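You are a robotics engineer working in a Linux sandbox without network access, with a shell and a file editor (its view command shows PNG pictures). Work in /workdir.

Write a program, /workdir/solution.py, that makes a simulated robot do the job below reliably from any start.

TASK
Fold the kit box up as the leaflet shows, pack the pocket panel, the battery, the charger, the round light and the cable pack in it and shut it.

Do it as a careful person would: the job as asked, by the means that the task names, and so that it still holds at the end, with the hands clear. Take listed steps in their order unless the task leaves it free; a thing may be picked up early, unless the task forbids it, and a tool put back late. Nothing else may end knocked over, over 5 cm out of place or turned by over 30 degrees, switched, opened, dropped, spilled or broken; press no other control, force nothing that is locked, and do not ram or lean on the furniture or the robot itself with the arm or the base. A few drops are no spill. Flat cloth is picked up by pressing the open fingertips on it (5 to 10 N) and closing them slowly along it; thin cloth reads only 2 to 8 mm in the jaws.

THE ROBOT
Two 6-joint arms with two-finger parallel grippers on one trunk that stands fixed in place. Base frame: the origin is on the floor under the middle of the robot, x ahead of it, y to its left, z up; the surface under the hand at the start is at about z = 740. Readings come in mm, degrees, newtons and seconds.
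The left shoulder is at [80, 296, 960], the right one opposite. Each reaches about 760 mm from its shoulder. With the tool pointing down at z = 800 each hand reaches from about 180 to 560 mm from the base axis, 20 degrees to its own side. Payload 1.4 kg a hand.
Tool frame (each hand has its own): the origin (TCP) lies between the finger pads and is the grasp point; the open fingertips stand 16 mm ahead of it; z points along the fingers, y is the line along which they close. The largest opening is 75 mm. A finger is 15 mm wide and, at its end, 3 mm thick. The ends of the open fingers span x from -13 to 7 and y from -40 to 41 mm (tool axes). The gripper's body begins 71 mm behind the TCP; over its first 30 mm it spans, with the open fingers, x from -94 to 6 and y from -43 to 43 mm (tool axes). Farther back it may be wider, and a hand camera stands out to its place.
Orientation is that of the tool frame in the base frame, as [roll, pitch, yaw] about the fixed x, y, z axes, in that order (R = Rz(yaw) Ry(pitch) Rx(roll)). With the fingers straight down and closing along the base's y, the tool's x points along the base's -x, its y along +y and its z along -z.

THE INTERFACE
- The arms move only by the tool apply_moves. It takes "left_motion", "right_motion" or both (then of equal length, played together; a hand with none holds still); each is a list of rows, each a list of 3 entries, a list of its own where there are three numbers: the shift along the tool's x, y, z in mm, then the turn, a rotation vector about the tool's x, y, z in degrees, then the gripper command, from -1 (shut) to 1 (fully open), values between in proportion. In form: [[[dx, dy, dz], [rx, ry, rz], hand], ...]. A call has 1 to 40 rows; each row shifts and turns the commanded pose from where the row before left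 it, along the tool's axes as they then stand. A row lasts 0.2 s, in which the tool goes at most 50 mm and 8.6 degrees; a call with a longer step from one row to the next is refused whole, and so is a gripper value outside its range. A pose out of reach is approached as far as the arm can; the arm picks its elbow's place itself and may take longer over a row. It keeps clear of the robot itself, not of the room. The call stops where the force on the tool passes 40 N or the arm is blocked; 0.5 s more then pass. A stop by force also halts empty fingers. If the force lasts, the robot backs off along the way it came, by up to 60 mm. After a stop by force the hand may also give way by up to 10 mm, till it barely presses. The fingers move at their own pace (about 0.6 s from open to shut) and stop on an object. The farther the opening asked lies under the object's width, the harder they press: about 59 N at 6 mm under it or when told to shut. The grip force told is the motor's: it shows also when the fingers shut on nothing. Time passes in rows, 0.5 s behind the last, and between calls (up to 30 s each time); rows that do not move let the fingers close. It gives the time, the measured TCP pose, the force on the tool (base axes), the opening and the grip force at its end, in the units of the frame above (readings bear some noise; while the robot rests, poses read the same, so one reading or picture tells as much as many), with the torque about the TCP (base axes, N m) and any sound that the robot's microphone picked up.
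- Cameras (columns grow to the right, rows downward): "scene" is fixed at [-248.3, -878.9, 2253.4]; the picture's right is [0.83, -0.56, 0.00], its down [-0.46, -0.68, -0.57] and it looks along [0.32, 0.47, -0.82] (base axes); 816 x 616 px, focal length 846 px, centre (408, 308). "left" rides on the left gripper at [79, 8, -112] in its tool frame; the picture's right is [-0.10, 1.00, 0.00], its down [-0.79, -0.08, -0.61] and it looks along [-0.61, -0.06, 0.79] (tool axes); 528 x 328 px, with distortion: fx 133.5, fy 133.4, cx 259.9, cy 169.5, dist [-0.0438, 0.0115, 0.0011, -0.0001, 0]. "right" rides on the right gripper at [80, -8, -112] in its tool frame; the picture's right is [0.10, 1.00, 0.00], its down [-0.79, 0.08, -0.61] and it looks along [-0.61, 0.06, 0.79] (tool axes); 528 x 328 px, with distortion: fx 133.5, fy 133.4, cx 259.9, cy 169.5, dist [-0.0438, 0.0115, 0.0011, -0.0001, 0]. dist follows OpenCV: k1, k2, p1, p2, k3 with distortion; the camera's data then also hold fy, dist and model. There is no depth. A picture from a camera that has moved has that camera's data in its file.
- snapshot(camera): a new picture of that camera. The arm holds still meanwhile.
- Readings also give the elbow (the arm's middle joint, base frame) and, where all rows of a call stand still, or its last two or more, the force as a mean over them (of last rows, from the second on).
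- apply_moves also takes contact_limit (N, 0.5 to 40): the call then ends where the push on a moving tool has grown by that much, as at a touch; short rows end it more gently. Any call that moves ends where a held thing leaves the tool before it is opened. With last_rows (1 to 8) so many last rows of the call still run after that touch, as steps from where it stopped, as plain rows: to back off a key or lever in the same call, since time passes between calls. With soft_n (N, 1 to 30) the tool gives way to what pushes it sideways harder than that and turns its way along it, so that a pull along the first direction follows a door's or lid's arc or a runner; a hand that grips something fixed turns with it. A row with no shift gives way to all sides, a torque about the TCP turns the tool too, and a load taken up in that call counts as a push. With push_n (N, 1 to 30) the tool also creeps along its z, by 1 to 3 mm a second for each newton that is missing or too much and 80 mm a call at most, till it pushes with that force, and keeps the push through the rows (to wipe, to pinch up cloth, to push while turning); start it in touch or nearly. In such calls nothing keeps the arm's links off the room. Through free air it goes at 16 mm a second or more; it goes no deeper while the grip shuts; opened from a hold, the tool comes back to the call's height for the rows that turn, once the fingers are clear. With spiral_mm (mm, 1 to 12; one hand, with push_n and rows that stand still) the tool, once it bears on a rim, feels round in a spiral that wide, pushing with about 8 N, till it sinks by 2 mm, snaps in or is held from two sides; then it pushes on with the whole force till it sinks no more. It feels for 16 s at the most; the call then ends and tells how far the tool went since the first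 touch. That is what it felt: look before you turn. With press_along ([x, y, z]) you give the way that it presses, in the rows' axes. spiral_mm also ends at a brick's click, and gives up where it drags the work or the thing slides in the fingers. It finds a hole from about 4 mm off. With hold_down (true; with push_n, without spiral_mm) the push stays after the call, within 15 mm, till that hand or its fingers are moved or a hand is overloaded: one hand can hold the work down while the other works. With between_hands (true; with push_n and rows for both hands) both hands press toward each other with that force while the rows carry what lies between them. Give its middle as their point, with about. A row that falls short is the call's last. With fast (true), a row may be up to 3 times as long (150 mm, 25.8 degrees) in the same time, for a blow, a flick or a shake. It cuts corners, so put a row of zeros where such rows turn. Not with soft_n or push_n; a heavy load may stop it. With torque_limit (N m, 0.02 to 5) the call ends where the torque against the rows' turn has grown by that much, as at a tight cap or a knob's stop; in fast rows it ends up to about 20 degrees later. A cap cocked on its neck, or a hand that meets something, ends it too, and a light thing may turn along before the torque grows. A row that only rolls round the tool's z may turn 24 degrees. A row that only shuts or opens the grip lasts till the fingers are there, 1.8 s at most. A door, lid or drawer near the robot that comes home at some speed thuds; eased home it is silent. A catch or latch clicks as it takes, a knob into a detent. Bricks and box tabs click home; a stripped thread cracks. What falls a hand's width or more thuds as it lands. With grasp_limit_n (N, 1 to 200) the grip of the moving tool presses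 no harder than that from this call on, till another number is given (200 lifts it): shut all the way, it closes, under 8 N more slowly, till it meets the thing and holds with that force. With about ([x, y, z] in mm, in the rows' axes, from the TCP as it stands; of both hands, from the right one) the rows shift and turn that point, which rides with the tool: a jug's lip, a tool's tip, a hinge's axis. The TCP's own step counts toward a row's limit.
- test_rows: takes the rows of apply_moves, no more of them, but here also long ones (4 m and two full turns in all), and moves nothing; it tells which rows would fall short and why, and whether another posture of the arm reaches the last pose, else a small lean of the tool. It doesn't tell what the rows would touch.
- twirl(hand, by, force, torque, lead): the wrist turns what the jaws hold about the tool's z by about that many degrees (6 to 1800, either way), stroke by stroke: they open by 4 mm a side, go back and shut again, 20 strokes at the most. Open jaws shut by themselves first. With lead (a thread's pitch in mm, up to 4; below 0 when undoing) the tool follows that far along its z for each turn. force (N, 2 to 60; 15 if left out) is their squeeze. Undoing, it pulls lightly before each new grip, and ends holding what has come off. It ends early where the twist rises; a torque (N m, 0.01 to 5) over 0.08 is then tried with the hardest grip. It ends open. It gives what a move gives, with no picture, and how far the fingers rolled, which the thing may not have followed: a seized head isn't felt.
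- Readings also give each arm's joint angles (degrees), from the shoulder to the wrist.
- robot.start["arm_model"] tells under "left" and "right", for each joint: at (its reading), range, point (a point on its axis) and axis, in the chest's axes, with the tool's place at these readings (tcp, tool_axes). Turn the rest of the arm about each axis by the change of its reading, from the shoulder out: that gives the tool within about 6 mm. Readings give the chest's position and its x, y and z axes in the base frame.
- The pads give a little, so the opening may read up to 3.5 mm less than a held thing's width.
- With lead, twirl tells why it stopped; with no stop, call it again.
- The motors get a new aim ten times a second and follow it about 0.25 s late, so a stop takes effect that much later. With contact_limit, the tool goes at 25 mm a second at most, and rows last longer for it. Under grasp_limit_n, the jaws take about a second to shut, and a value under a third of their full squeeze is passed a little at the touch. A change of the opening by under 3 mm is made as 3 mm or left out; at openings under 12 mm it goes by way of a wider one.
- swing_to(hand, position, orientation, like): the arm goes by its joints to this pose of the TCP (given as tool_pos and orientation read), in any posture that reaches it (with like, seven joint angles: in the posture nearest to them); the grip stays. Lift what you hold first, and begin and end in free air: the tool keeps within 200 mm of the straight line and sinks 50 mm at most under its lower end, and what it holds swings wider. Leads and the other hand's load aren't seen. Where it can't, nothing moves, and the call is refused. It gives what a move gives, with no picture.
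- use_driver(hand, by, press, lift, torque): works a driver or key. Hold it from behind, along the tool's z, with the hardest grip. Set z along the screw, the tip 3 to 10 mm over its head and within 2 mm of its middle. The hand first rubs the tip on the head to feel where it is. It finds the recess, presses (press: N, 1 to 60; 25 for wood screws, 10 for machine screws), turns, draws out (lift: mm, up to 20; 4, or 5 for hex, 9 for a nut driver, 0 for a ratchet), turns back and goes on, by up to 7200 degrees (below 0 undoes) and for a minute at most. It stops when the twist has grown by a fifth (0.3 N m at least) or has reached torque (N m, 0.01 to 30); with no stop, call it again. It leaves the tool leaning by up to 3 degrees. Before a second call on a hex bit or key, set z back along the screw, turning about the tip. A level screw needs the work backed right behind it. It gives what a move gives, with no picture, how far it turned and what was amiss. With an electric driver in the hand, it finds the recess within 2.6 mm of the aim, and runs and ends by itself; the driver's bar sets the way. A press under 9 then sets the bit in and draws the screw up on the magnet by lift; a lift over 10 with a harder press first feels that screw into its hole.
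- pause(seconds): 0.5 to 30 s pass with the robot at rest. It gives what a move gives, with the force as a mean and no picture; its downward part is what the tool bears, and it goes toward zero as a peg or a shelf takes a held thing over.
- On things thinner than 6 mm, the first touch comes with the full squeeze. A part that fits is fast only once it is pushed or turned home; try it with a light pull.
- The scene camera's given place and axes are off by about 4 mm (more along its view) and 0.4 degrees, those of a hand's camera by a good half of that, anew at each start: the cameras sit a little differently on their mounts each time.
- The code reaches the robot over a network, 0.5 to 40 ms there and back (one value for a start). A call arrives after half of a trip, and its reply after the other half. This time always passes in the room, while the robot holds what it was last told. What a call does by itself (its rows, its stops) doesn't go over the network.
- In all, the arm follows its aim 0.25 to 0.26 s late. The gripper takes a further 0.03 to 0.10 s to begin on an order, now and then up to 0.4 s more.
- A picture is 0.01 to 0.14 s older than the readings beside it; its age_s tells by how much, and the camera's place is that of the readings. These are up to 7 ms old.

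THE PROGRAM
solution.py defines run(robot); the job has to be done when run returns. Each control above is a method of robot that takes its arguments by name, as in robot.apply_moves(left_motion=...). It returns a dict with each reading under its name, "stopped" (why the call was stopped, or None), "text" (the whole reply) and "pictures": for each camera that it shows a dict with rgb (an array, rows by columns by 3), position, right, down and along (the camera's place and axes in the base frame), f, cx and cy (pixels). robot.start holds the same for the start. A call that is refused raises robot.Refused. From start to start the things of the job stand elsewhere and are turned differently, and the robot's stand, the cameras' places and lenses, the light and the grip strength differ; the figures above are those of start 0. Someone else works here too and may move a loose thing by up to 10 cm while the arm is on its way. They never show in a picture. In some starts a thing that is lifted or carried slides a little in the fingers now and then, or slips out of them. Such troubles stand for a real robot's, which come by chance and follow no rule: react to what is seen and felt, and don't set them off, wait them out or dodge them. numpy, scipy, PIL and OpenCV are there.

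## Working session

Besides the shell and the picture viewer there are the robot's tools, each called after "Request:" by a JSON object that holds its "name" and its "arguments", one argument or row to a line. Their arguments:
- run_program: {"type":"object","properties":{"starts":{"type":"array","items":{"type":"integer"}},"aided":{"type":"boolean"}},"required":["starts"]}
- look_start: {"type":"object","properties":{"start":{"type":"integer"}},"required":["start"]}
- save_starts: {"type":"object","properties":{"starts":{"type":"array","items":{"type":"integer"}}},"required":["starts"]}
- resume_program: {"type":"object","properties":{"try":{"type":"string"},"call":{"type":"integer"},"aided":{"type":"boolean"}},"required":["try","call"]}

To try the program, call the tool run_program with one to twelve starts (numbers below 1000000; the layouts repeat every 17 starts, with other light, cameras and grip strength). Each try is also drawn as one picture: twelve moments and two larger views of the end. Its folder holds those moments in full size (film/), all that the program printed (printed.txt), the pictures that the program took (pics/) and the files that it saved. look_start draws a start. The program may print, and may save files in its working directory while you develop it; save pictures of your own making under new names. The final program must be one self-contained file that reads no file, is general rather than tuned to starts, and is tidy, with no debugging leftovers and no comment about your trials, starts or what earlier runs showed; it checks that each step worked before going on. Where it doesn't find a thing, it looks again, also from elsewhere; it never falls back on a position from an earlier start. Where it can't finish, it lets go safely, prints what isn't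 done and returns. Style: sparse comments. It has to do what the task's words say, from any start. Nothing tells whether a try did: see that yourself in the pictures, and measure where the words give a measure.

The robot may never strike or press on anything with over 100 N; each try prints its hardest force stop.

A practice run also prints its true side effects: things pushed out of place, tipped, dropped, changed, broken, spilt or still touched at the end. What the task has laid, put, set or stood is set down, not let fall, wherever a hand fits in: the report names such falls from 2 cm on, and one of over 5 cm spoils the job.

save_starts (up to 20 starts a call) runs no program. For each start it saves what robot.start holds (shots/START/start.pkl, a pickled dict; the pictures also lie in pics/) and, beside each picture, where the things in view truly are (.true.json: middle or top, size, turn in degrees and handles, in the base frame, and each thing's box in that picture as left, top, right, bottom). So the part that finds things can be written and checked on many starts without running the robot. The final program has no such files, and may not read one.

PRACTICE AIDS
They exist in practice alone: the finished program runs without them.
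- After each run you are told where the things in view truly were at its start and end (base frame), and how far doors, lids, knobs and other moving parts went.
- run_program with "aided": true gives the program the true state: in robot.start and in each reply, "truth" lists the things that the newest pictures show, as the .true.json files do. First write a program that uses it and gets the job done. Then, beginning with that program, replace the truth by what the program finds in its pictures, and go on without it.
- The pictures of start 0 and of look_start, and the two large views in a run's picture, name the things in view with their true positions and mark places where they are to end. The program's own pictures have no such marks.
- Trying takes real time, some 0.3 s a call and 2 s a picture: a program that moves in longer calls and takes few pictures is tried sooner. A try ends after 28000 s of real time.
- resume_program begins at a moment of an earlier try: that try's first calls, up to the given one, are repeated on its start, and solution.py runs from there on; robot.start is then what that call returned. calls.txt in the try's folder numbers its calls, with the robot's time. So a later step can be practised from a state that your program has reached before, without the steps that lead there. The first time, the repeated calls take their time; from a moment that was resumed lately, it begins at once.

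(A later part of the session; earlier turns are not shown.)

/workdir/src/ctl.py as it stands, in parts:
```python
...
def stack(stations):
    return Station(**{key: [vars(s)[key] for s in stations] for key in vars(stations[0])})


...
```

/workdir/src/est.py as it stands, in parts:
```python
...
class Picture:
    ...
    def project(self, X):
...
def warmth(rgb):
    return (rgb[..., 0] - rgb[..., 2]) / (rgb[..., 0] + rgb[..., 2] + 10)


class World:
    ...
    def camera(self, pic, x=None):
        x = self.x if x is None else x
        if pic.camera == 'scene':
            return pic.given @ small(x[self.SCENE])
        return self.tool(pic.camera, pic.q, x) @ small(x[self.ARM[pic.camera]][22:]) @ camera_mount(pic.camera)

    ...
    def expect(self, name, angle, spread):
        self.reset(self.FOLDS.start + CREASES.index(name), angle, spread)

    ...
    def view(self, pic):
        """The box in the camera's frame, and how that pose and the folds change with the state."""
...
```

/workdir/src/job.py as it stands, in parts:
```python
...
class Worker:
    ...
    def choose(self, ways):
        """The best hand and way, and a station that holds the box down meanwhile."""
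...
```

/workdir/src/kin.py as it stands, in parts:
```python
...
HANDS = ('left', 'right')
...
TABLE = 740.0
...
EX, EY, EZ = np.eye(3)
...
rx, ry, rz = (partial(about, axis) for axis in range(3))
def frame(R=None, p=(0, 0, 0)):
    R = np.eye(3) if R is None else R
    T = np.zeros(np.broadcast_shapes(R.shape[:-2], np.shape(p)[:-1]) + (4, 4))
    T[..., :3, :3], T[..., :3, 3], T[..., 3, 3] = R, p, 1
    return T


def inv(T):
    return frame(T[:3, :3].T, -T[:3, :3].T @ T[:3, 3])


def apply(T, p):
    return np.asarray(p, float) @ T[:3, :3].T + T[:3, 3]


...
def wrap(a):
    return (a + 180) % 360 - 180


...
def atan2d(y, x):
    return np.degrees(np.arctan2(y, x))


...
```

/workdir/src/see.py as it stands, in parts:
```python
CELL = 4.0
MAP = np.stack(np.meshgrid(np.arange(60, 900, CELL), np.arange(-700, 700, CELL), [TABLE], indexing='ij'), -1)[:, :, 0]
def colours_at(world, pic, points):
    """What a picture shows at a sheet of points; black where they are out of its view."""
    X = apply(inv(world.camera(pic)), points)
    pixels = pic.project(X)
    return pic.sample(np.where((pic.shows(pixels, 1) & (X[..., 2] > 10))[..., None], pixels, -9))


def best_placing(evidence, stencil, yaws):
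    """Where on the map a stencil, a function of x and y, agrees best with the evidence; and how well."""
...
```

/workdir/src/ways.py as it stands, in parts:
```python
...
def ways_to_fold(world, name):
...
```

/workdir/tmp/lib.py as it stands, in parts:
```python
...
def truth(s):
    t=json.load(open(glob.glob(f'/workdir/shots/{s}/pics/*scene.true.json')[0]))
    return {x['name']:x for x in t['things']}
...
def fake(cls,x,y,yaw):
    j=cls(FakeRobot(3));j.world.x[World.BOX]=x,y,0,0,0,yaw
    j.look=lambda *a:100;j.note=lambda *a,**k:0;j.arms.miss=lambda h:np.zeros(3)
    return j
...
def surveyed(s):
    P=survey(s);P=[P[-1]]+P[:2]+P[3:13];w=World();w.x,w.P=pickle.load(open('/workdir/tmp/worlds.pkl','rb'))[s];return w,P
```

View /workdir/tmp/m.png

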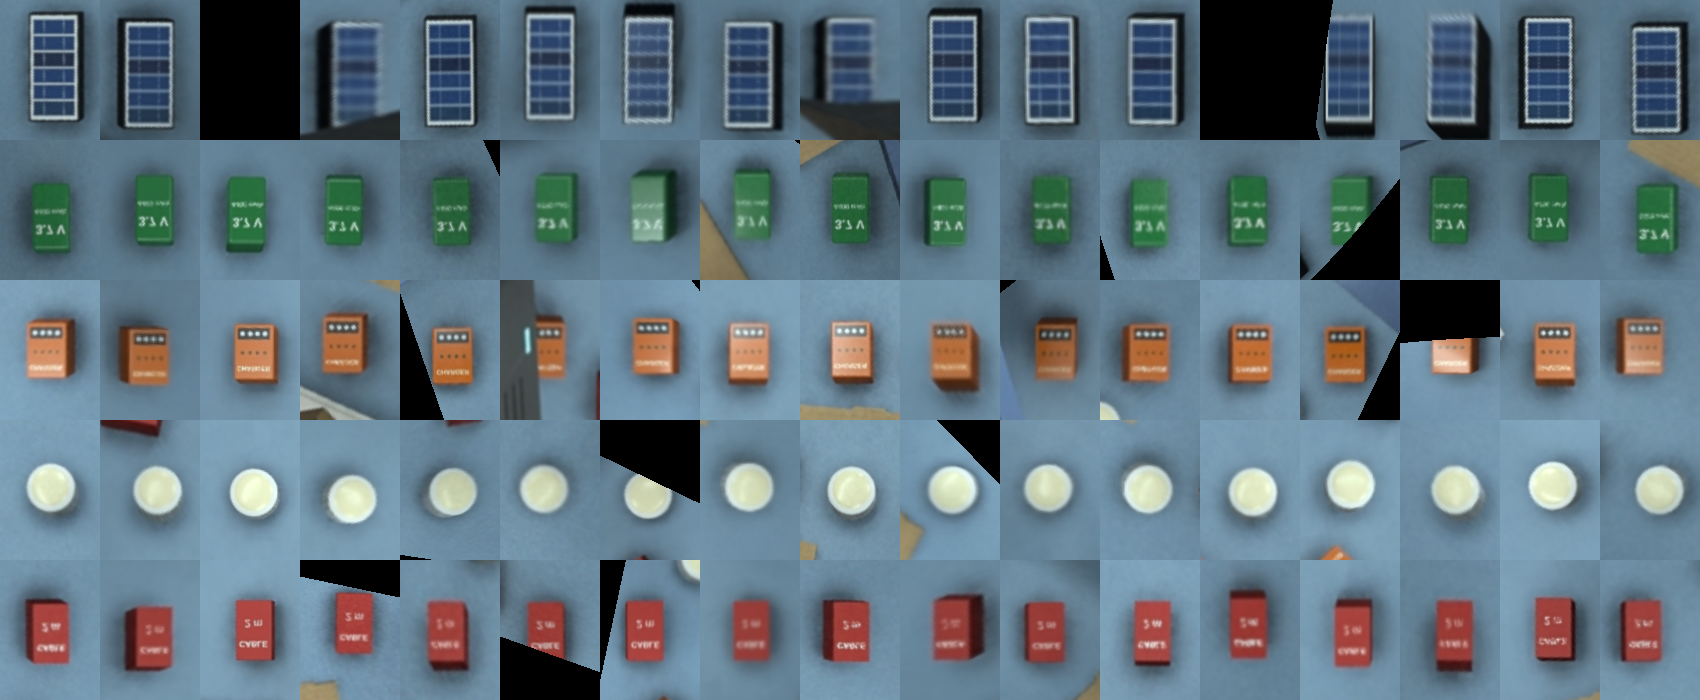

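```bash
cd /workdir && cat >> src/see.py <<'E'


# Width, length and height.
ITEMS = {'pocket panel': (52, 110, 16), 'battery': (38, 68, 19), 'charger': (40, 56, 18),
         'round light': (48, 48, 18), 'cable pack': (36, 60, 18)}


def table_colour(world, pictures):
    rgb = np.array([colours_at(world, pic, MAP[60:180, 50:300]) for pic in pictures])
    return np.median(rgb[warmth(rgb) < -0.05], axis=0)


def classify(rgb, table):
    """Masks of what each colour may belong to, judged against the table's colour in the same camera."""
    r, light, b = np.moveaxis(np.log((rgb + 3) / (table + 3)), -1, 0)
    red, blue = r - light, b - light
    return {
        'table': (abs(red) < 0.08) & (abs(blue + 0.015) < 0.065) & (light > -0.9),
        'card': (abs(red - 0.35) < 0.07) & (abs(blue + 0.43) < 0.1),
        'paper': (abs(red - 0.2) < 0.06) & (abs(blue + 0.18) < 0.06) & (light > -0.2),
        'pocket panel': (red < -0.04) & (blue > 0.13) & (light < -0.1),
        'battery': (red < 0.08) & (red + blue < -0.3) & (blue < -0.2),
        'charger': (red > 0.46) & (blue < -0.55 * red),
        'round light': (abs(red - 0.2) < 0.06) & (abs(blue + 0.31) < 0.065) & (light > 0.25),
        'cable pack': (red > 0.55) & (blue > -0.4 * red),
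    }


def item_outline(name):
    width, length, _ = ITEMS[name]
    if width == length:
        return rz(np.arange(0, 360, 20)) @ EX * width / 2
    return np.array([(-1, -1, 0), (1, -1, 0), (1, 1, 0), (-1, 1, 0)]) * (width / 2, length / 2, 0)


def find_item(world, pic, table, name, area, floor=0.0):
    """The pose of an item's underside within an area of the map, and how well its silhouette fits (up to 1)."""
    height = ITEMS[name][2]
    seen = classify(colours_at(world, pic, MAP + (floor + height) * EZ), table)[name] & area
    seen = cv2.GaussianBlur(seen.astype('f4'), (0, 0), 4)
    if seen.max() < 0.12:
        return 0, None
    middle = MAP[np.unravel_index(seen.argmax(), seen.shape)] + floor * EZ
    span, eye = np.arange(-110.0, 111), world.camera(pic)[:3, 3] - middle
    sheet = middle + np.stack(np.meshgrid(span, span, [height], indexing='ij'), -1)[:, :, 0]
    masks = classify(colours_at(world, pic, sheet), table)
    own = cv2.morphologyEx(masks[name].astype('f4'), cv2.MORPH_CLOSE, np.ones((7, 7), 'u1'))
    evidence = cv2.GaussianBlur(own - ((masks['table'] | masks['card']) & (own == 0)), (0, 0), 1.5)
    best = (0, 0, 0, 0)
    for yaw in range(0, 180, 2 if name != 'round light' else 180):
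        top = item_outline(name) @ rz(yaw).T
        corners = np.vstack([top, top + (eye - top) * height / eye[2]])[:, 1::-1] + 80
        kernel = cv2.fillConvexPoly(np.zeros((161, 161), 'f4'), cv2.convexHull((16 * corners).astype('i4')), 1, shift=4)
        scores = cv2.matchTemplate(evidence, kernel, cv2.TM_CCORR) / cv2.contourArea(top[:, :2].astype('f4'))
        best = max(best, (scores.max(), *np.unravel_index(scores.argmax(), scores.shape), yaw))
    score, i, j, yaw = best
    return score, frame(rz(yaw), middle + (i - 30, j - 30, 0))


def leaflet_stencil(p):
    x, y = p[..., 0], abs(p[..., 1])
    return 2.0 * ((x > 0) & (x < 20) & (y < 210)) - ((x > -24) & (x < 20) & (y < 250))


def find_surroundings(world, pictures, tables):
    """The part of the map that is table top, and points on the leaflet."""
    masks = [classify(colours_at(world, pic, MAP), tables[pic.camera]) for pic in pictures]
    table, card, paper = (np.sum([mask[kind] for mask in masks], 0) for kind in ('table', 'card', 'paper'))
    score, x, y, yaw = best_placing((paper - table) / (paper + table + card + 1), leaflet_stencil, range(-45, 46))
    print('leaflet', round(score, 2), x, y, yaw, end=' ')  # DEV
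    board = np.array([(0, across, up) for across in range(-210, 211, 14) for up in range(0, 301, 15)])
    top = table + card >= 2
    xs, ys = np.flatnonzero(top.mean(1) > 0.35), np.flatnonzero(top.mean(0) > 0.35)
    top[:] = False
    top[xs[0]:xs[-1] + 1, ys[0]:ys[-1] + 1] = True
    return top, apply(frame(rz(yaw) @ ry(15), (x, y, TABLE)), board) if score > 0.25 else None
E
cat > tmp/t.py <<'E'
exec(open('tmp/lib.py').read())
ims=[];out={}
for s in range(17):
    w,P=surveyed(s);tr=truth(s);t=time.time()
    tabs={c:table_colour(w,[p for p in P if p.camera==c]) for c in ('scene',)+HANDS}
    top,leaf=find_surroundings(w,P,tabs);print(s,'edge',MAP[top].min(0)[:2],MAP[top].max(0)[:2]);out[s]=(top,leaf,tabs)
    im=P[0].rgb.copy()
    for u in P[0].project(apply(inv(w.camera(P[0])),leaf.reshape(31,21,3)[::5,::5].reshape(-1,3))):cv2.circle(im,tuple(u.round().astype(int).tolist()),3,(255,0,0),-1)
    if s<6:ims.append(im[::2,::2])
    if s%4==0:
      for n in ITEMS:
        r=[find_item(w,p,tabs[p.camera],n,top) for p in P]
        print('  ',n[:5],*[f"{sc:.1f}:{np.linalg.norm(T[:2,3]-tr[n]['centre'][:2]):.0f},{abs(wrap(2*(atan2d(T[1,0],T[0,0])-tr[n]['yaw']))/2):.0f}" if sc else '-' for sc,T in r])
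pickle.dump(out,open('tmp/surr.pkl','wb'))
sheet(ims,3)
E
python3 tmp/t.py
```

```text
leaflet 0.76 584.0 -24.0 2 0 edge [ 192. -548.] [892. 660.]
   pocke 0.4:4,1 - 0.1:28,73 0.4:312,9 0.1:4,3 0.8:316,1 - - - - 0.3:8,1 - 0.1:3,3
   batte 1.0:6,0 1.7:6,4 1.1:5,0 2.0:3,12 - 1.8:4,8 0.9:6,0 - - - 1.1:5,2 - 1.0:5,0
   charg 1.0:5,0 1.1:3,2 0.7:7,22 0.2:3,4 0.9:5,48 0.2:5,0 0.8:6,6 - - 1.0:6,0 - 0.9:5,0 -
   round 0.5:5,17 - - - - - - - - 0.4:6,17 - 0.5:5,17 -
   cable 1.2:4,1 1.3:3,3 1.4:6,5 1.5:4,1 1.7:8,7 1.2:4,1 - 1.2:4,1 1.0:3,7 1.2:5,1 - 0.7:5,3 -
leaflet 0.77 672.0 0.0 -1 1 edge [ 288. -592.] [896. 612.]
leaflet 0.79 676.0 172.0 -2 2 edge [ 292. -552.] [896. 656.]
leaflet 0.76 708.0 76.0 2 3 edge [ 248. -588.] [896. 620.]
leaflet 0.5 292.0 -136.0 11 4 edge [ 200. -652.] [896. 564.]
   pocke 0.5:3,0 0.0:2,20 0.3:3,2 - - 1.0:351,40 0.1:43,80 - - - 1.0:302,20 - 0.1:3,2
   batte 1.0:3,0 1.7:4,2 0.6:2,2 2.2:5,4 - 2.0:8,0 - - - - 1.1:2,0 - 1.0:3,0
   charg 1.1:6,1 1.0:6,1 1.3:6,5 - 1.4:6,5 0.9:6,1 1.3:6,15 0.8:5,1 - 0.9:5,1 - 0.9:5,1 -
   round 0.4:5,6 0.4:5,6 - 0.3:3,6 - 0.4:5,6 - 0.5:4,6 - 0.4:4,6 - - -
   cable 1.2:5,0 1.3:6,2 - 1.5:4,0 1.1:5,0 1.2:5,0 - 1.4:5,0 1.3:6,2 1.3:4,0 - 1.3:5,2 -
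leaflet 0.73 488.0 -88.0 0 5 edge [ 144. -700.] [840. 520.]
leaflet 0.71 528.0 -8.0 16 6 edge [ 148. -700.] [844. 516.]
leaflet 0.77 688.0 48.0 -7 7 edge [ 248. -612.] [896. 608.]
leaflet 0.79 628.0 40.0 14 8 edge [ 196. -604.] [896. 616.]
   pocke 0.4:1,0 - 0.1:37,84 0.5:379,26 - 1.1:383,18 0.2:4,2 - 0.1:1,4 - 1.2:517,72 - 0.1:14,4
   batte 1.0:0,0 1.3:2,0 1.0:1,0 1.4:3,4 - 1.5:1,4 0.4:1,2 - 1.0:1,2 - 0.8:0,0 - 1.0:1,0
   charg 0.8:2,1 0.8:1,1 0.7:6,3 1.0:1,1 0.8:0,1 0.8:1,1 0.7:7,87 0.9:0,1 0.5:33,25 0.7:2,1 - 0.9:1,1 -
   round 0.5:2,27 0.5:1,27 0.1:7,27 - - 0.6:2,27 0.1:7,27 0.5:2,27 - 0.5:2,27 - 0.5:2,27 -
   cable 1.3:2,2 1.3:1,0 1.2:4,0 1.6:2,0 1.9:7,6 1.3:3,0 - 1.3:1,0 1.1:5,14 1.3:3,2 - 0.8:4,6 -
leaflet 0.77 756.0 96.0 1 9 edge [ 292. -604.] [896. 612.]
leaflet 0.77 604.0 -120.0 -4 10 edge [ 152. -700.] [848. 516.]
leaflet 0.76 684.0 -76.0 -1 11 edge [ 244. -600.] [896. 616.]
leaflet 0.78 620.0 56.0 3 12 edge [ 196. -552.] [896. 660.]
   pocke 0.5:1,2 - 0.3:2,2 - 0.0:19,20 1.0:340,88 0.3:13,2 1.1:407,88 - - 0.2:1,0 - 0.2:2,2
   batte 1.0:1,1 1.3:5,1 1.0:2,1 1.7:12,3 1.0:3,1 1.5:5,1 0.9:2,1 0.7:5,7 0.9:2,1 - 1.0:1,1 - 1.0:2,1
   charg 0.9:3,1 0.8:3,1 0.6:6,9 - 0.9:2,31 0.9:3,1 1.2:5,21 0.4:2,1 - 0.8:4,1 - 0.7:3,1 -
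   round 0.5:3,24 0.2:9,24 0.2:4,24 - - - 0.3:605,24 - - 0.3:4,24 - 0.5:3,24 -
   cable 1.1:1,0 1.3:1,0 - 1.6:2,2 - 1.4:1,2 - 0.6:1,0 - 1.4:4,2 - 1.3:1,2 -
leaflet 0.76 748.0 92.0 -7 13 edge [ 300. -652.] [896. 564.]
leaflet 0.78 692.0 48.0 5 14 edge [ 244. -648.] [896. 560.]
leaflet 0.76 600.0 152.0 3 15 edge [ 144. -548.] [844. 668.]
leaflet 0.76 696.0 -40.0 -3 16 edge [ 240. -700.] [896. 508.]
   pocke 0.4:11,2 - 0.0:12,2 - - 1.1:468,22 0.3:12,2 - 0.1:27,86 - 0.0:13,2 - 0.1:12,2
   batte 1.1:11,1 1.7:12,7 1.2:11,1 2.1:12,9 1.1:11,1 - 1.0:11,1 1.7:9,13 0.4:11,1 - 1.0:11,1 - 1.1:11,1
   charg 0.9:7,1 1.1:7,1 1.2:6,1 1.3:8,3 0.5:12,83 1.1:6,1 - 1.1:8,1 0.8:8,79 1.2:7,1 - 0.5:6,1 -
   round 0.5:8,63 0.3:6,63 - 0.3:9,63 - 0.4:6,63 - 0.4:8,63 - 0.4:7,63 - 0.2:1,63 -
   cable 1.1:7,1 0.9:5,3 - 1.3:7,1 1.6:1,7 1.0:6,1 - 1.2:8,1 1.3:1,1 1.1:7,1 - 1.1:7,1 -
```

View /workdir/tmp/m.png

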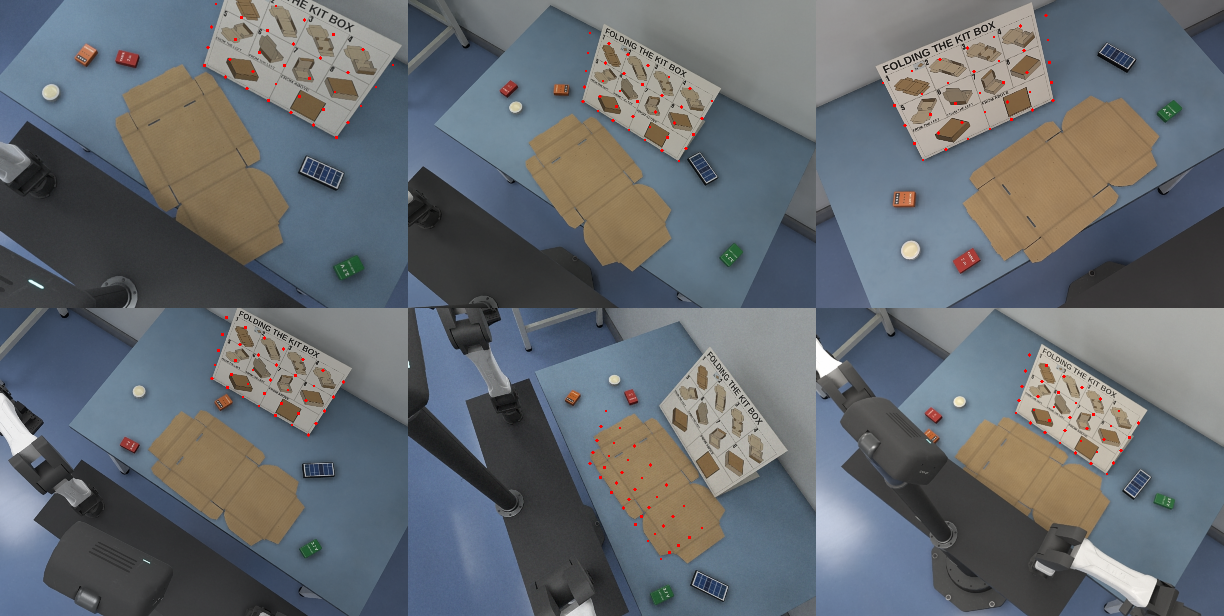

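```bash
cd /workdir && python3 - <<'E'
s=open('/workdir/src/see.py').read()
a=s.index('def find_item(');b=s.index('def leaflet_stencil')
s=s[:a]+'''def spot_item(world, pictures, tables, name, area, floor):
    """The cell of the area where the pictures agree on a patch of the item's colour and size, if any."""
    width, length, height = ITEMS[name]
    masks = [classify(colours_at(world, pic, MAP + (floor + height) * EZ), tables[pic.camera]) for pic in pictures]
    own, table, card = (np.sum([mask[kind] for mask in masks], 0) for kind in (name, 'table', 'card'))
    radius = CELL * np.hypot(*np.mgrid[-26:27, -26:27])
    core, ring = radius < width / 2, abs(radius - np.hypot(width, length) / 2 - 25) < 10
    scores = cv2.filter2D(own / np.maximum(own + table + card, 1), -1, core / core.sum() - 3 * ring / ring.sum())
    scores = scores * area * np.sqrt(cv2.blur(own.astype(float), (7, 7)))
    return MAP[np.unravel_index(scores.argmax(), scores.shape)] + floor * EZ if scores.max() > 0.1 else None


def fit_item(world, pic, table, name, middle):
    """How well the item's silhouette fits near a spot (up to 1), and the pose of its underside there."""
    height, span, eye = ITEMS[name][2], np.arange(-125.0, 126), world.camera(pic)[:3, 3] - middle
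    sheet = middle + np.stack(np.meshgrid(span, span, [height], indexing='ij'), -1)[:, :, 0]
    masks = classify(colours_at(world, pic, sheet), table)
    own = cv2.morphologyEx(masks[name].astype('f4'), cv2.MORPH_CLOSE, np.ones((9, 9), 'u1'))
    evidence = cv2.GaussianBlur(own - ((masks['table'] | masks['card']) & (own == 0)), (0, 0), 1.5)
    best = (0, 0, 0, 0)
    for yaw in range(0, 180 * own.any(), 2 if name != 'round light' else 180):
        top = item_outline(name) @ rz(yaw).T
        corners = np.vstack([top, top + (eye - top) * height / eye[2]])[:, 1::-1] + 80
        kernel = cv2.fillConvexPoly(np.zeros((161, 161), 'f4'), cv2.convexHull((16 * corners).astype('i4')), 1, shift=4)
        scores = cv2.matchTemplate(evidence, kernel / kernel.sum(), cv2.TM_CCORR)
        best = max(best, (scores.max(), *np.unravel_index(scores.argmax(), scores.shape), yaw))
    score, i, j, yaw = best
    return score, frame(rz(yaw), middle + (i - 45, j - 45, 0))


def find_item(world, pictures, tables, name, area, floor=0.0):
    middle = spot_item(world, pictures, tables, name, area, floor)
    if middle is None:
        return None
    fits = [fit_item(world, pic, tables[pic.camera], name, middle) for pic in pictures]
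    score, pose = max(fits, key=lambda fit: fit[0])
    print(name[:5], round(score, 2), end=' ')  # DEV
    return pose if score > 0.25 else None


'''+s[b:]
s=s.replace("(blue > 0.13) & (light < -0.1)","(blue > 0.13) & (abs(light + 0.65) < 0.55)")
s=s.replace("(abs(red - 0.2) < 0.06) & (abs(blue + 0.31) < 0.065) & (light > 0.25)","(abs(red - 0.18) < 0.08) & (abs(blue + 0.29) < 0.09) & (light > 0.25)")
s=s.replace("(paper - table) / (paper + table + card + 1)","(paper - table - card) / (paper + table + card + 1)")
s=s.replace("ry(15)","ry(21)").replace("score > 0.25 else None\n","score > 0.25 else None\n")
open('/workdir/src/see.py','w').write(s)
E
cat > tmp/t.py <<'E'
exec(open('tmp/lib.py').read())
ims=[];out={}
for s in range(17):
    w,P=surveyed(s);tr=truth(s);t=time.time()
    tabs={c:table_colour(w,[p for p in P if p.camera==c]) for c in ('scene',)+HANDS}
    top,leaf=find_surroundings(w,P,tabs);items={};out[s]=(top,leaf,tabs,items)
    im=P[0].rgb.copy()
    for u in P[0].project(apply(inv(w.camera(P[0])),leaf.reshape(31,21,3)[::5,::5].reshape(-1,3))):cv2.circle(im,tuple(u.round().astype(int).tolist()),3,(255,0,0),-1)
    if s<6:ims.append(im[::2,::2])
    for PP in (P[1:],P):
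      for n in ITEMS:
        T=items[n]=find_item(w,PP,tabs,n,top)
        print(f"[{np.linalg.norm(T[:2,3]-tr[n]['centre'][:2]):.0f},{abs(wrap(2*(atan2d(T[1,0],T[0,0])-tr[n]['yaw']))/2)*(n[0]!='r'):.0f}]" if T is not None else 'NONE',end=' ')
    print()
pickle.dump(out,open('tmp/surr.pkl','wb'))
sheet(ims,3)
E
python3 tmp/t.py | sed -E 's/(pocke|batte|charg|round|cable) 0?//g'
```

```text
Still running in the background as job /tmp/bash_jobs.1000/8bb071116829 (pid 5287).
```

View /workdir/tmp/m.png

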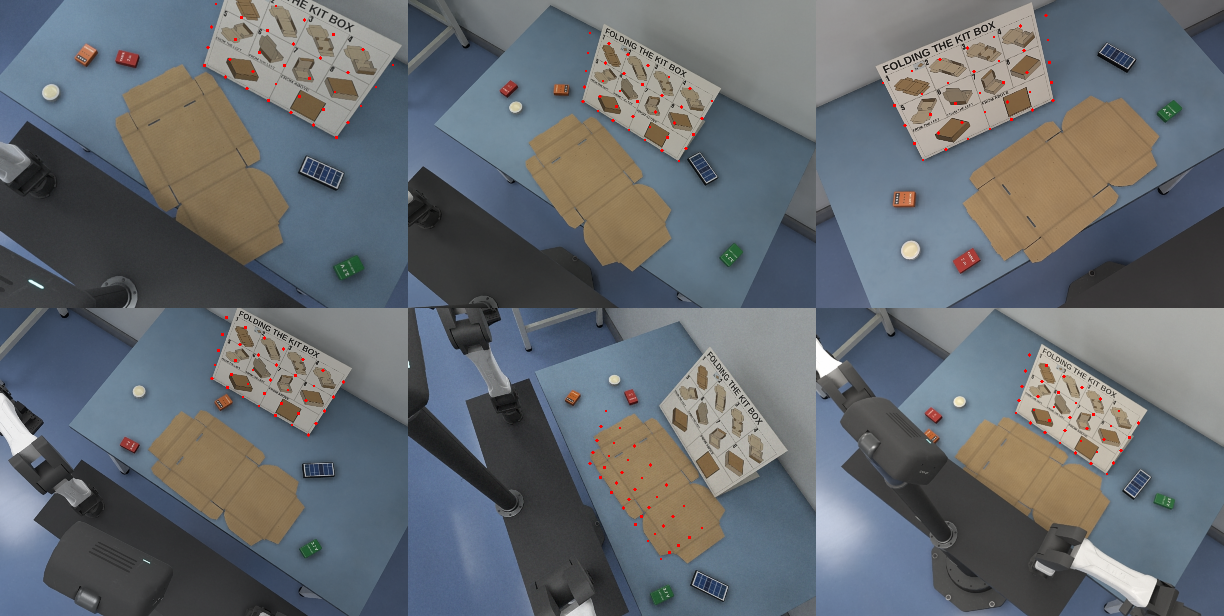

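```bash
cd /workdir && kill -- -$(cat /tmp/bash_jobs.1000/8bb071116829/pid); python3 - <<'E'
s=open('/workdir/src/see.py').read()
a=s.index('def fit_item(');b=s.index('def leaflet_stencil')
s=s[:a]+'''def fit_item(evidence, eye, name):
    """How well the item's silhouette fits a millimetre map of its colour (up to 1), and at which pose."""
    def fit(yaw):
        top = item_outline(name) @ rz(yaw).T
        corners = np.vstack([top, top + (eye - top) * ITEMS[name][2] / eye[2]])[:, 1::-1] + 80
        kernel = cv2.fillConvexPoly(np.zeros((161, 161), 'f4'), cv2.convexHull((16 * corners).astype('i4')), 1, shift=4)
        _, score, _, (y, x) = cv2.minMaxLoc(cv2.matchTemplate(evidence, kernel / kernel.sum(), cv2.TM_CCORR))
        return score, yaw, (x - 45, y - 45, 0)

    _, yaw, _ = max(map(fit, range(0, 180, 10)))
    score, yaw, shift = max(map(fit, range(yaw - 6, yaw + 7)))
    return score, frame(rz(yaw), shift)


def find_item(world, pictures, tables, name, area, floor=0.0):
    """The pose of an item's underside, from the picture that shows it best; None if it is not in the area."""
    middle = spot_item(world, pictures, tables, name, area, floor)
    if middle is None:
        return None
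    span, views = np.arange(-125.0, 126), []
    sheet = middle + np.stack(np.meshgrid(span, span, [ITEMS[name][2]], indexing='ij'), -1)[:, :, 0]
    for pic in pictures:
        masks, eye = classify(colours_at(world, pic, sheet), tables[pic.camera]), world.camera(pic)[:3, 3] - middle
        own = cv2.morphologyEx(masks[name].astype('f4'), cv2.MORPH_CLOSE, np.ones((9, 9), 'u1'))
        evidence = cv2.GaussianBlur(own - ((masks['table'] | masks['card']) & (own == 0)), (0, 0), 1.5)
        clear = abs(evidence[75:-75, 75:-75]).mean() ** 3 * own[110:-110, 110:-110].mean()
        views.append((clear * pic.focal[0] * eye[2] / (eye @ eye), evidence, eye))
    score, pose = fit_item(*max(views, key=lambda view: view[0])[1:], name)
    print(name[:5], round(score, 2), end=' ')  # DEV
    return frame(None, middle) @ pose if score > 0.25 else None


'''+s[b:]
open('/workdir/src/see.py','w').write(s)
E
time timeout 550 python3 -u tmp/t.py | sed -E 's/(pocke|batte|charg|round|cable) 0?//g'
```

```text
leaflet 0.76 584.0 -24.0 2 .29 [10,3] .88 [5,1] .78 [3,0] .54 [5,0] .9 [3,1] .31 [4,1] .86 [6,1] .71 [4,2] .44 [5,0] .89 [4,1] 
leaflet 0.77 672.0 0.0 -1 -0.02 NONE .84 [5,2] .82 [9,1] .39 [7,0] .89 [8,2] .29 [4,2] .86 [4,2] .85 [7,0] .42 [7,0] .89 [7,1] 
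leaflet 0.78 676.0 172.0 -2 .13 NONE .82 [4,0] .84 [2,5] .42 [3,0] .91 [3,2] .28 [3,2] .82 [3,2] .85 [3,1] .53 [3,0] .92 [3,0] 
leaflet 0.76 708.0 76.0 2 .09 NONE .9 [6,0] .86 [9,1] .41 [9,0] .94 [7,3] .31 [8,2] .88 [6,0] .86 [10,0] .48 [9,0] .9 [7,0] 
leaflet 0.66 604.0 -24.0 -1 .13 NONE .85 [2,1] .9 [6,1] .43 [5,0] .91 [4,0] .44 [3,0] .89 [2,1] .89 [6,1] .43 [5,0] .89 [5,1] 
leaflet 0.72 488.0 -88.0 0 .29 [2,0] .79 [2,2] .83 [4,1] .59 [6,0] .92 [5,1] .3 [3,0] .82 [3,2] .83 [4,1] .59 [6,0] .92 [5,1] 
leaflet 0.75 528.0 -8.0 16 .02 NONE .85 [2,0] .88 [4,1] .56 [4,0] .92 [5,1] .08 NONE .84 [1,0] .88 [4,1] .56 [4,0] .92 [5,1] 
leaflet 0.76 688.0 48.0 -7 .21 NONE .84 [5,1] .68 [2,8] .35 [2,0] .93 [1,1] .24 NONE .84 [5,1] .66 [1,2] .5 [2,0] .93 [1,1] 
leaflet 0.79 628.0 40.0 14 .07 NONE .88 [0,1] .84 [0,1] .62 [2,0] .9 [1,3] .31 [1,0] .86 [1,1] .65 [1,4] .5 [2,0] .92 [2,0] 
leaflet 0.76 756.0 96.0 1 .12 NONE .89 [3,2] .83 [1,4] .55 [0,0] .89 [1,5] .31 [4,1] .82 [2,1] .83 [1,4] .55 [0,0] .88 [0,1] 
leaflet 0.77 604.0 -120.0 -4 .1 NONE .88 [1,1] .93 [4,1] .57 [4,0] .92 [4,1] .29 [2,1] .9 [0,0] .93 [4,1] .57 [4,0] .92 [4,1] 
leaflet 0.76 684.0 -76.0 -1 .22 NONE .84 [2,1] .85 [2,1] .38 [2,0] .9 [2,3] .3 [2,1] .83 [1,1] .85 [1,1] .49 [1,0] .91 [2,0] 
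leaflet 0.78 620.0 56.0 3 .16 NONE .89 [2,1] .75 [4,2] .52 [3,0] .89 [1,5] .43 [1,2] .84 [1,1] .82 [3,3] .51 [3,0] .91 [2,3] 
leaflet 0.76 748.0 92.0 -7 .27 [3,5] .84 [2,2] .91 [7,1] .46 [6,0] .89 [7,3] .28 [3,0] .88 [2,1] .88 [7,0] .51 [7,0] .91 [7,3] 
leaflet 0.77 692.0 48.0 5 .29 [1,2] .87 [1,1] .93 [4,1] .39 [6,0] .91 [4,3] .34 [1,1] .86 [0,1] .93 [4,1] .42 [4,0] .91 [4,1] 
leaflet 0.75 600.0 152.0 3 .29 [3,0] .87 [2,0] .84 [3,4] .51 [6,0] .92 [4,2] .4 [2,0] .86 [2,1] .89 [4,4] .48 [5,0] .9 [4,2] 
leaflet 0.75 696.0 -40.0 -3 .18 NONE .76 [11,1] .77 [9,3] .41 [7,0] .86 [6,2] .33 [11,1] .85 [11,0] .84 [7,2] .49 [8,0] .91 [7,1] 
real	3m23.077s
user	3m21.866s
sys	0m1.092s
```

View /workdir/tmp/m.png

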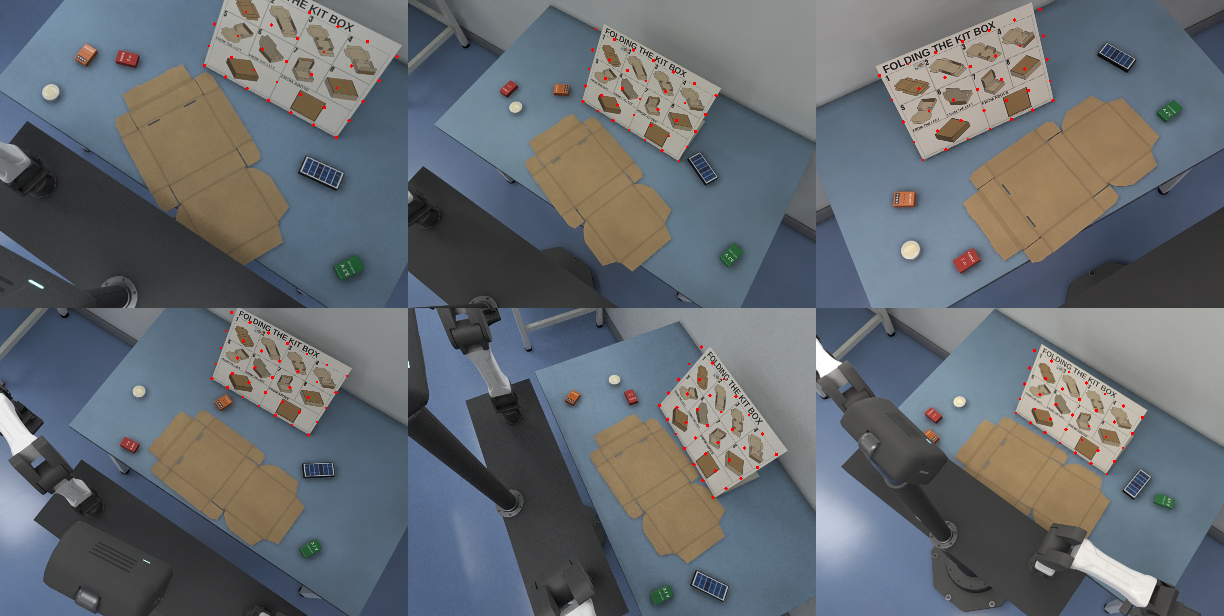

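```bash
cd /workdir && sed -i "s/'pocket panel': (red < -0.04) & (blue > 0.13) & /'pocket panel': (blue - red > 0.1) \& (blue > 0.08) \& /" src/see.py && cat > tmp/t2.py <<'E'
exec(open('tmp/lib.py').read())
S=pickle.load(open('tmp/surr.pkl','rb'));ims=[]
for s in range(17):
    w,P=surveyed(s);tr=truth(s);top,leaf,tabs,items=S[s];n='pocket panel';col=[]
    for PP in (P[1:],P):
        T=items[n]=find_item(w,PP,tabs,n,top)
        print(f"[{np.linalg.norm(T[:2,3]-tr[n]['centre'][:2]):.0f},{abs(wrap(2*(atan2d(T[1,0],T[0,0])-tr[n]['yaw']))/2)*(n[0]!='r'):.0f}]" if T is not None else 'NONE',end=' ')
    span=np.arange(-80,80,1.5);sh=np.add(tr[n]['centre'],(0,0,8))+np.stack(np.meshgrid(span,span,[0],indexing='ij'),-1)[:,:,0]
    for p in (P[0],P[2],P[6]):
        c=colours_at(w,p,sh);m=classify(c,tabs[p.camera]);col+=[c*1.3,np.stack([m[n],m['card'],m['table']],-1)*255]
    ims.append(np.vstack(col))
pickle.dump(S,open('tmp/surr.pkl','wb'))
sheet(ims,17)
E
python3 tmp/t2.py | sed 's/pocke 0//g'
```

```text
.43 [10,3] .45 [4,1] .14 NONE .43 [4,2] .3 [2,2] .4 [3,2] .29 [14,3] .44 [8,1] .29 [2,5] .48 [1,1] .44 [2,0] .46 [3,1] .16 NONE .26 [2,3] .37 [6,3] .37 [5,2] .37 [2,2] .44 [1,1] .3 [4,3] .44 [4,1] .24 NONE .43 [2,0] .34 [3,1] .39 [2,1] .32 [2,2] .45 [1,2] .37 [3,5] .41 [3,1] .52 [1,1] .47 [1,1] .42 [3,0] .47 [2,0] .29 [12,3] .41 [11,1] 
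```

View /workdir/tmp/m.png

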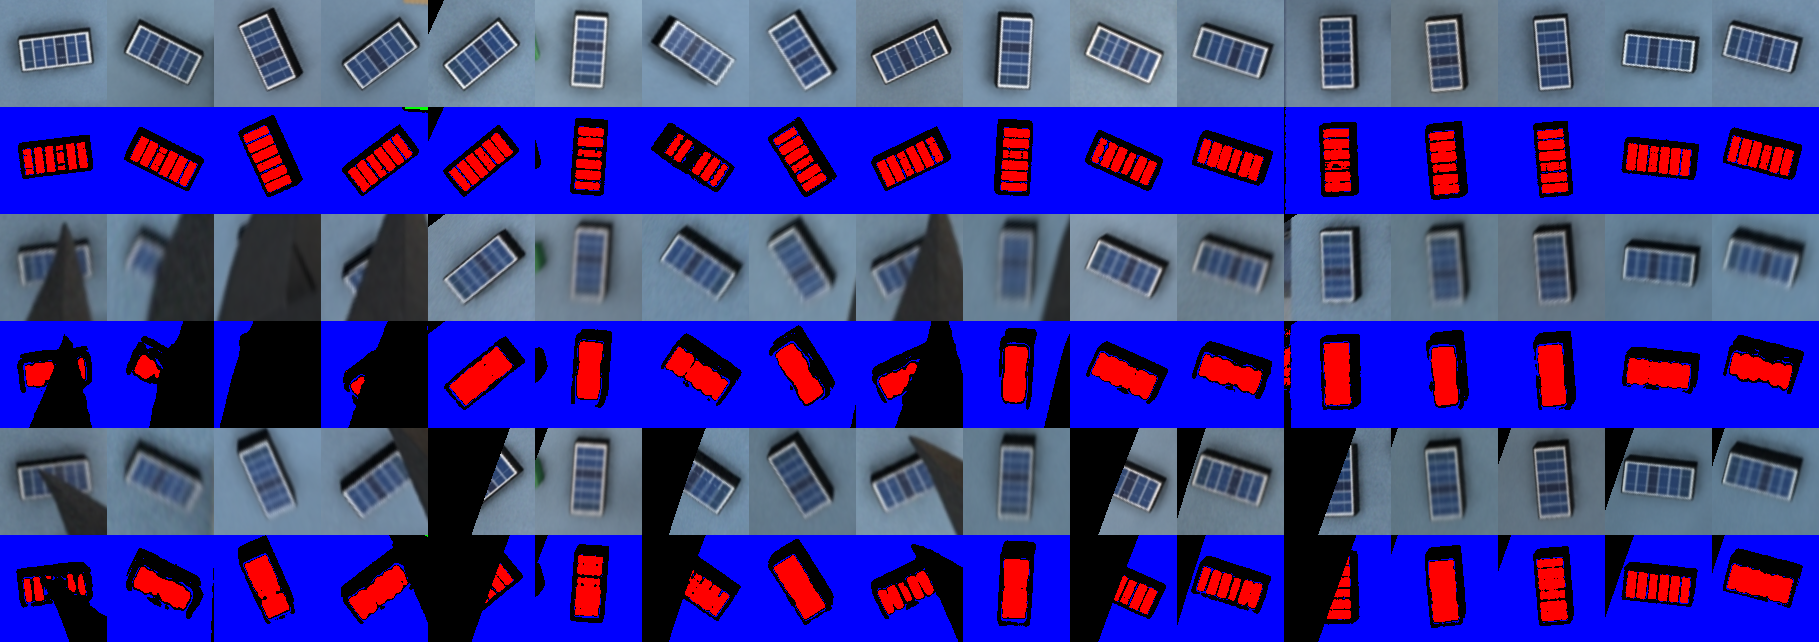

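```bash
cd /workdir && sed -i 's/@ pose if score > 0.25 else None/@ pose if score > 0.12 else None/' src/see.py && cat > tmp/map.py <<'E'
import os;os.environ['OMP_NUM_THREADS']=os.environ['OPENBLAS_NUM_THREADS']='1'
exec(open('tmp/lib.py').read())
import io,contextlib,re
from multiprocessing import Pool
ST=[('side-',{'side-':90}),('side+',{'side+':90}),('fear-',{'fear-':88}),('fear+',{'fear+':88}),('bear-',{'bear-':92}),('bear+',{'bear+':92}),('front',dict(front=90,top=90,inner=90)),('wing-',{'wing-':95}),('wing+',{'wing+':95}),('flap',dict(flap=65)),('back',dict(back=38,lid=10)),('lid',{})]
def f(p):
    j=fake(Folder,*p);out=[]
    for n,res in ST:
        b=io.StringIO()
        with contextlib.redirect_stdout(b):
            try:j.choose(ways_to_fold(j.world,n))
            except Failed:pass
        out.append([float(x) for x in re.search(r'cost \[(.*?)\]',b.getvalue()).group(1).split()[:2]])
        for k,v in res.items():j.world.expect(k,v,1)
    return p,np.array(out)
if __name__=='__main__':
    ps=eval(sys.argv[1]);t=time.time()
    print(' '*16,*[f'{n:>6}' for n,_ in ST])
    for p,o in Pool(2).imap(f,ps):print(f'{str(p):16}',*[f'{a:3.0f}/{b:<2.0f}' if a>3.5 else '     .' for a,b in o.clip(0,99)])
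    print(time.time()-t)
E
python3 tmp/map.py "[(x,y,0) for y in (0,100,200) for x in (260,290,320,350,380,410,440)]"
```

```text
                  side-  side+  fear-  fear+  bear-  bear+  front  wing-  wing+   flap   back    lid
(260, 0, 0)       99/99  11/3   99/99      .  99/99      .      .  99/99   8/3       .   9/3       .
(290, 0, 0)       99/99   7/3   99/99      .  99/99      .      .  99/99   4/0       .   7/0       .
(320, 0, 0)       99/99   5/0    9/6       .  11/11      .      .  99/99      .      .   4/0       .
(350, 0, 0)       99/99   6/3    5/2       .   7/7       .      .  99/92      .      .      .      .
(380, 0, 0)           .   6/5    4/2       .   7/6       .      .  31/8       .      .      .      .
(410, 0, 0)           .   7/6       .      .   4/4       .      .  12/6       .      .      .      .
(440, 0, 0)           .  86/85      .   9/9       .   9/9       .   6/3    7/5       .      .      .
(260, 100, 0)     99/99   8/0   99/99      .  99/99   5/3       .  99/99  10/3       .   6/0       .
(290, 100, 0)     99/99   4/0   99/99      .  99/99      .      .  99/99   4/0       .   4/0       .
(320, 100, 0)     99/99      .  65/65      .  14/13      .      .  99/99      .      .      .      .
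(350, 100, 0)     99/99      .   5/5       .   6/6       .      .  93/92      .      .      .      .
(380, 100, 0)         .      .      .      .   7/7    6/6       .   4/3       .      .      .      .
(410, 100, 0)         .      .      .      .  10/10  68/68      .   4/3       .      .      .      .
(440, 100, 0)         .  68/66      .      .   9/8   99/99      .   4/1    8/7       .   4/1       .
(260, 200, 0)     99/99   6/0   99/99      .  99/99   7/6       .  99/99  20/3       .   7/0       .
(290, 200, 0)     99/99   4/0   99/99      .  99/99   6/6       .  99/99  10/3       .   4/0       .
(320, 200, 0)     99/99      .  11/6       .  14/14  11/11      .  99/99   6/0       .      .      .
(350, 200, 0)     99/99      .   6/5       .   5/5   15/6       .  93/92   5/0       .   4/1       .
(380, 200, 0)      4/3       .      .      .   5/5   13/6       .      .   5/4       .   5/3       .
(410, 200, 0)      4/3       .      .      .   7/6   24/8       .      .   4/4       .   8/6       .
(440, 200, 0)      4/1   66/65      .      .   9/9   52/12      .      .  69/68      .   9/6    4/3 
313.995153427124
```

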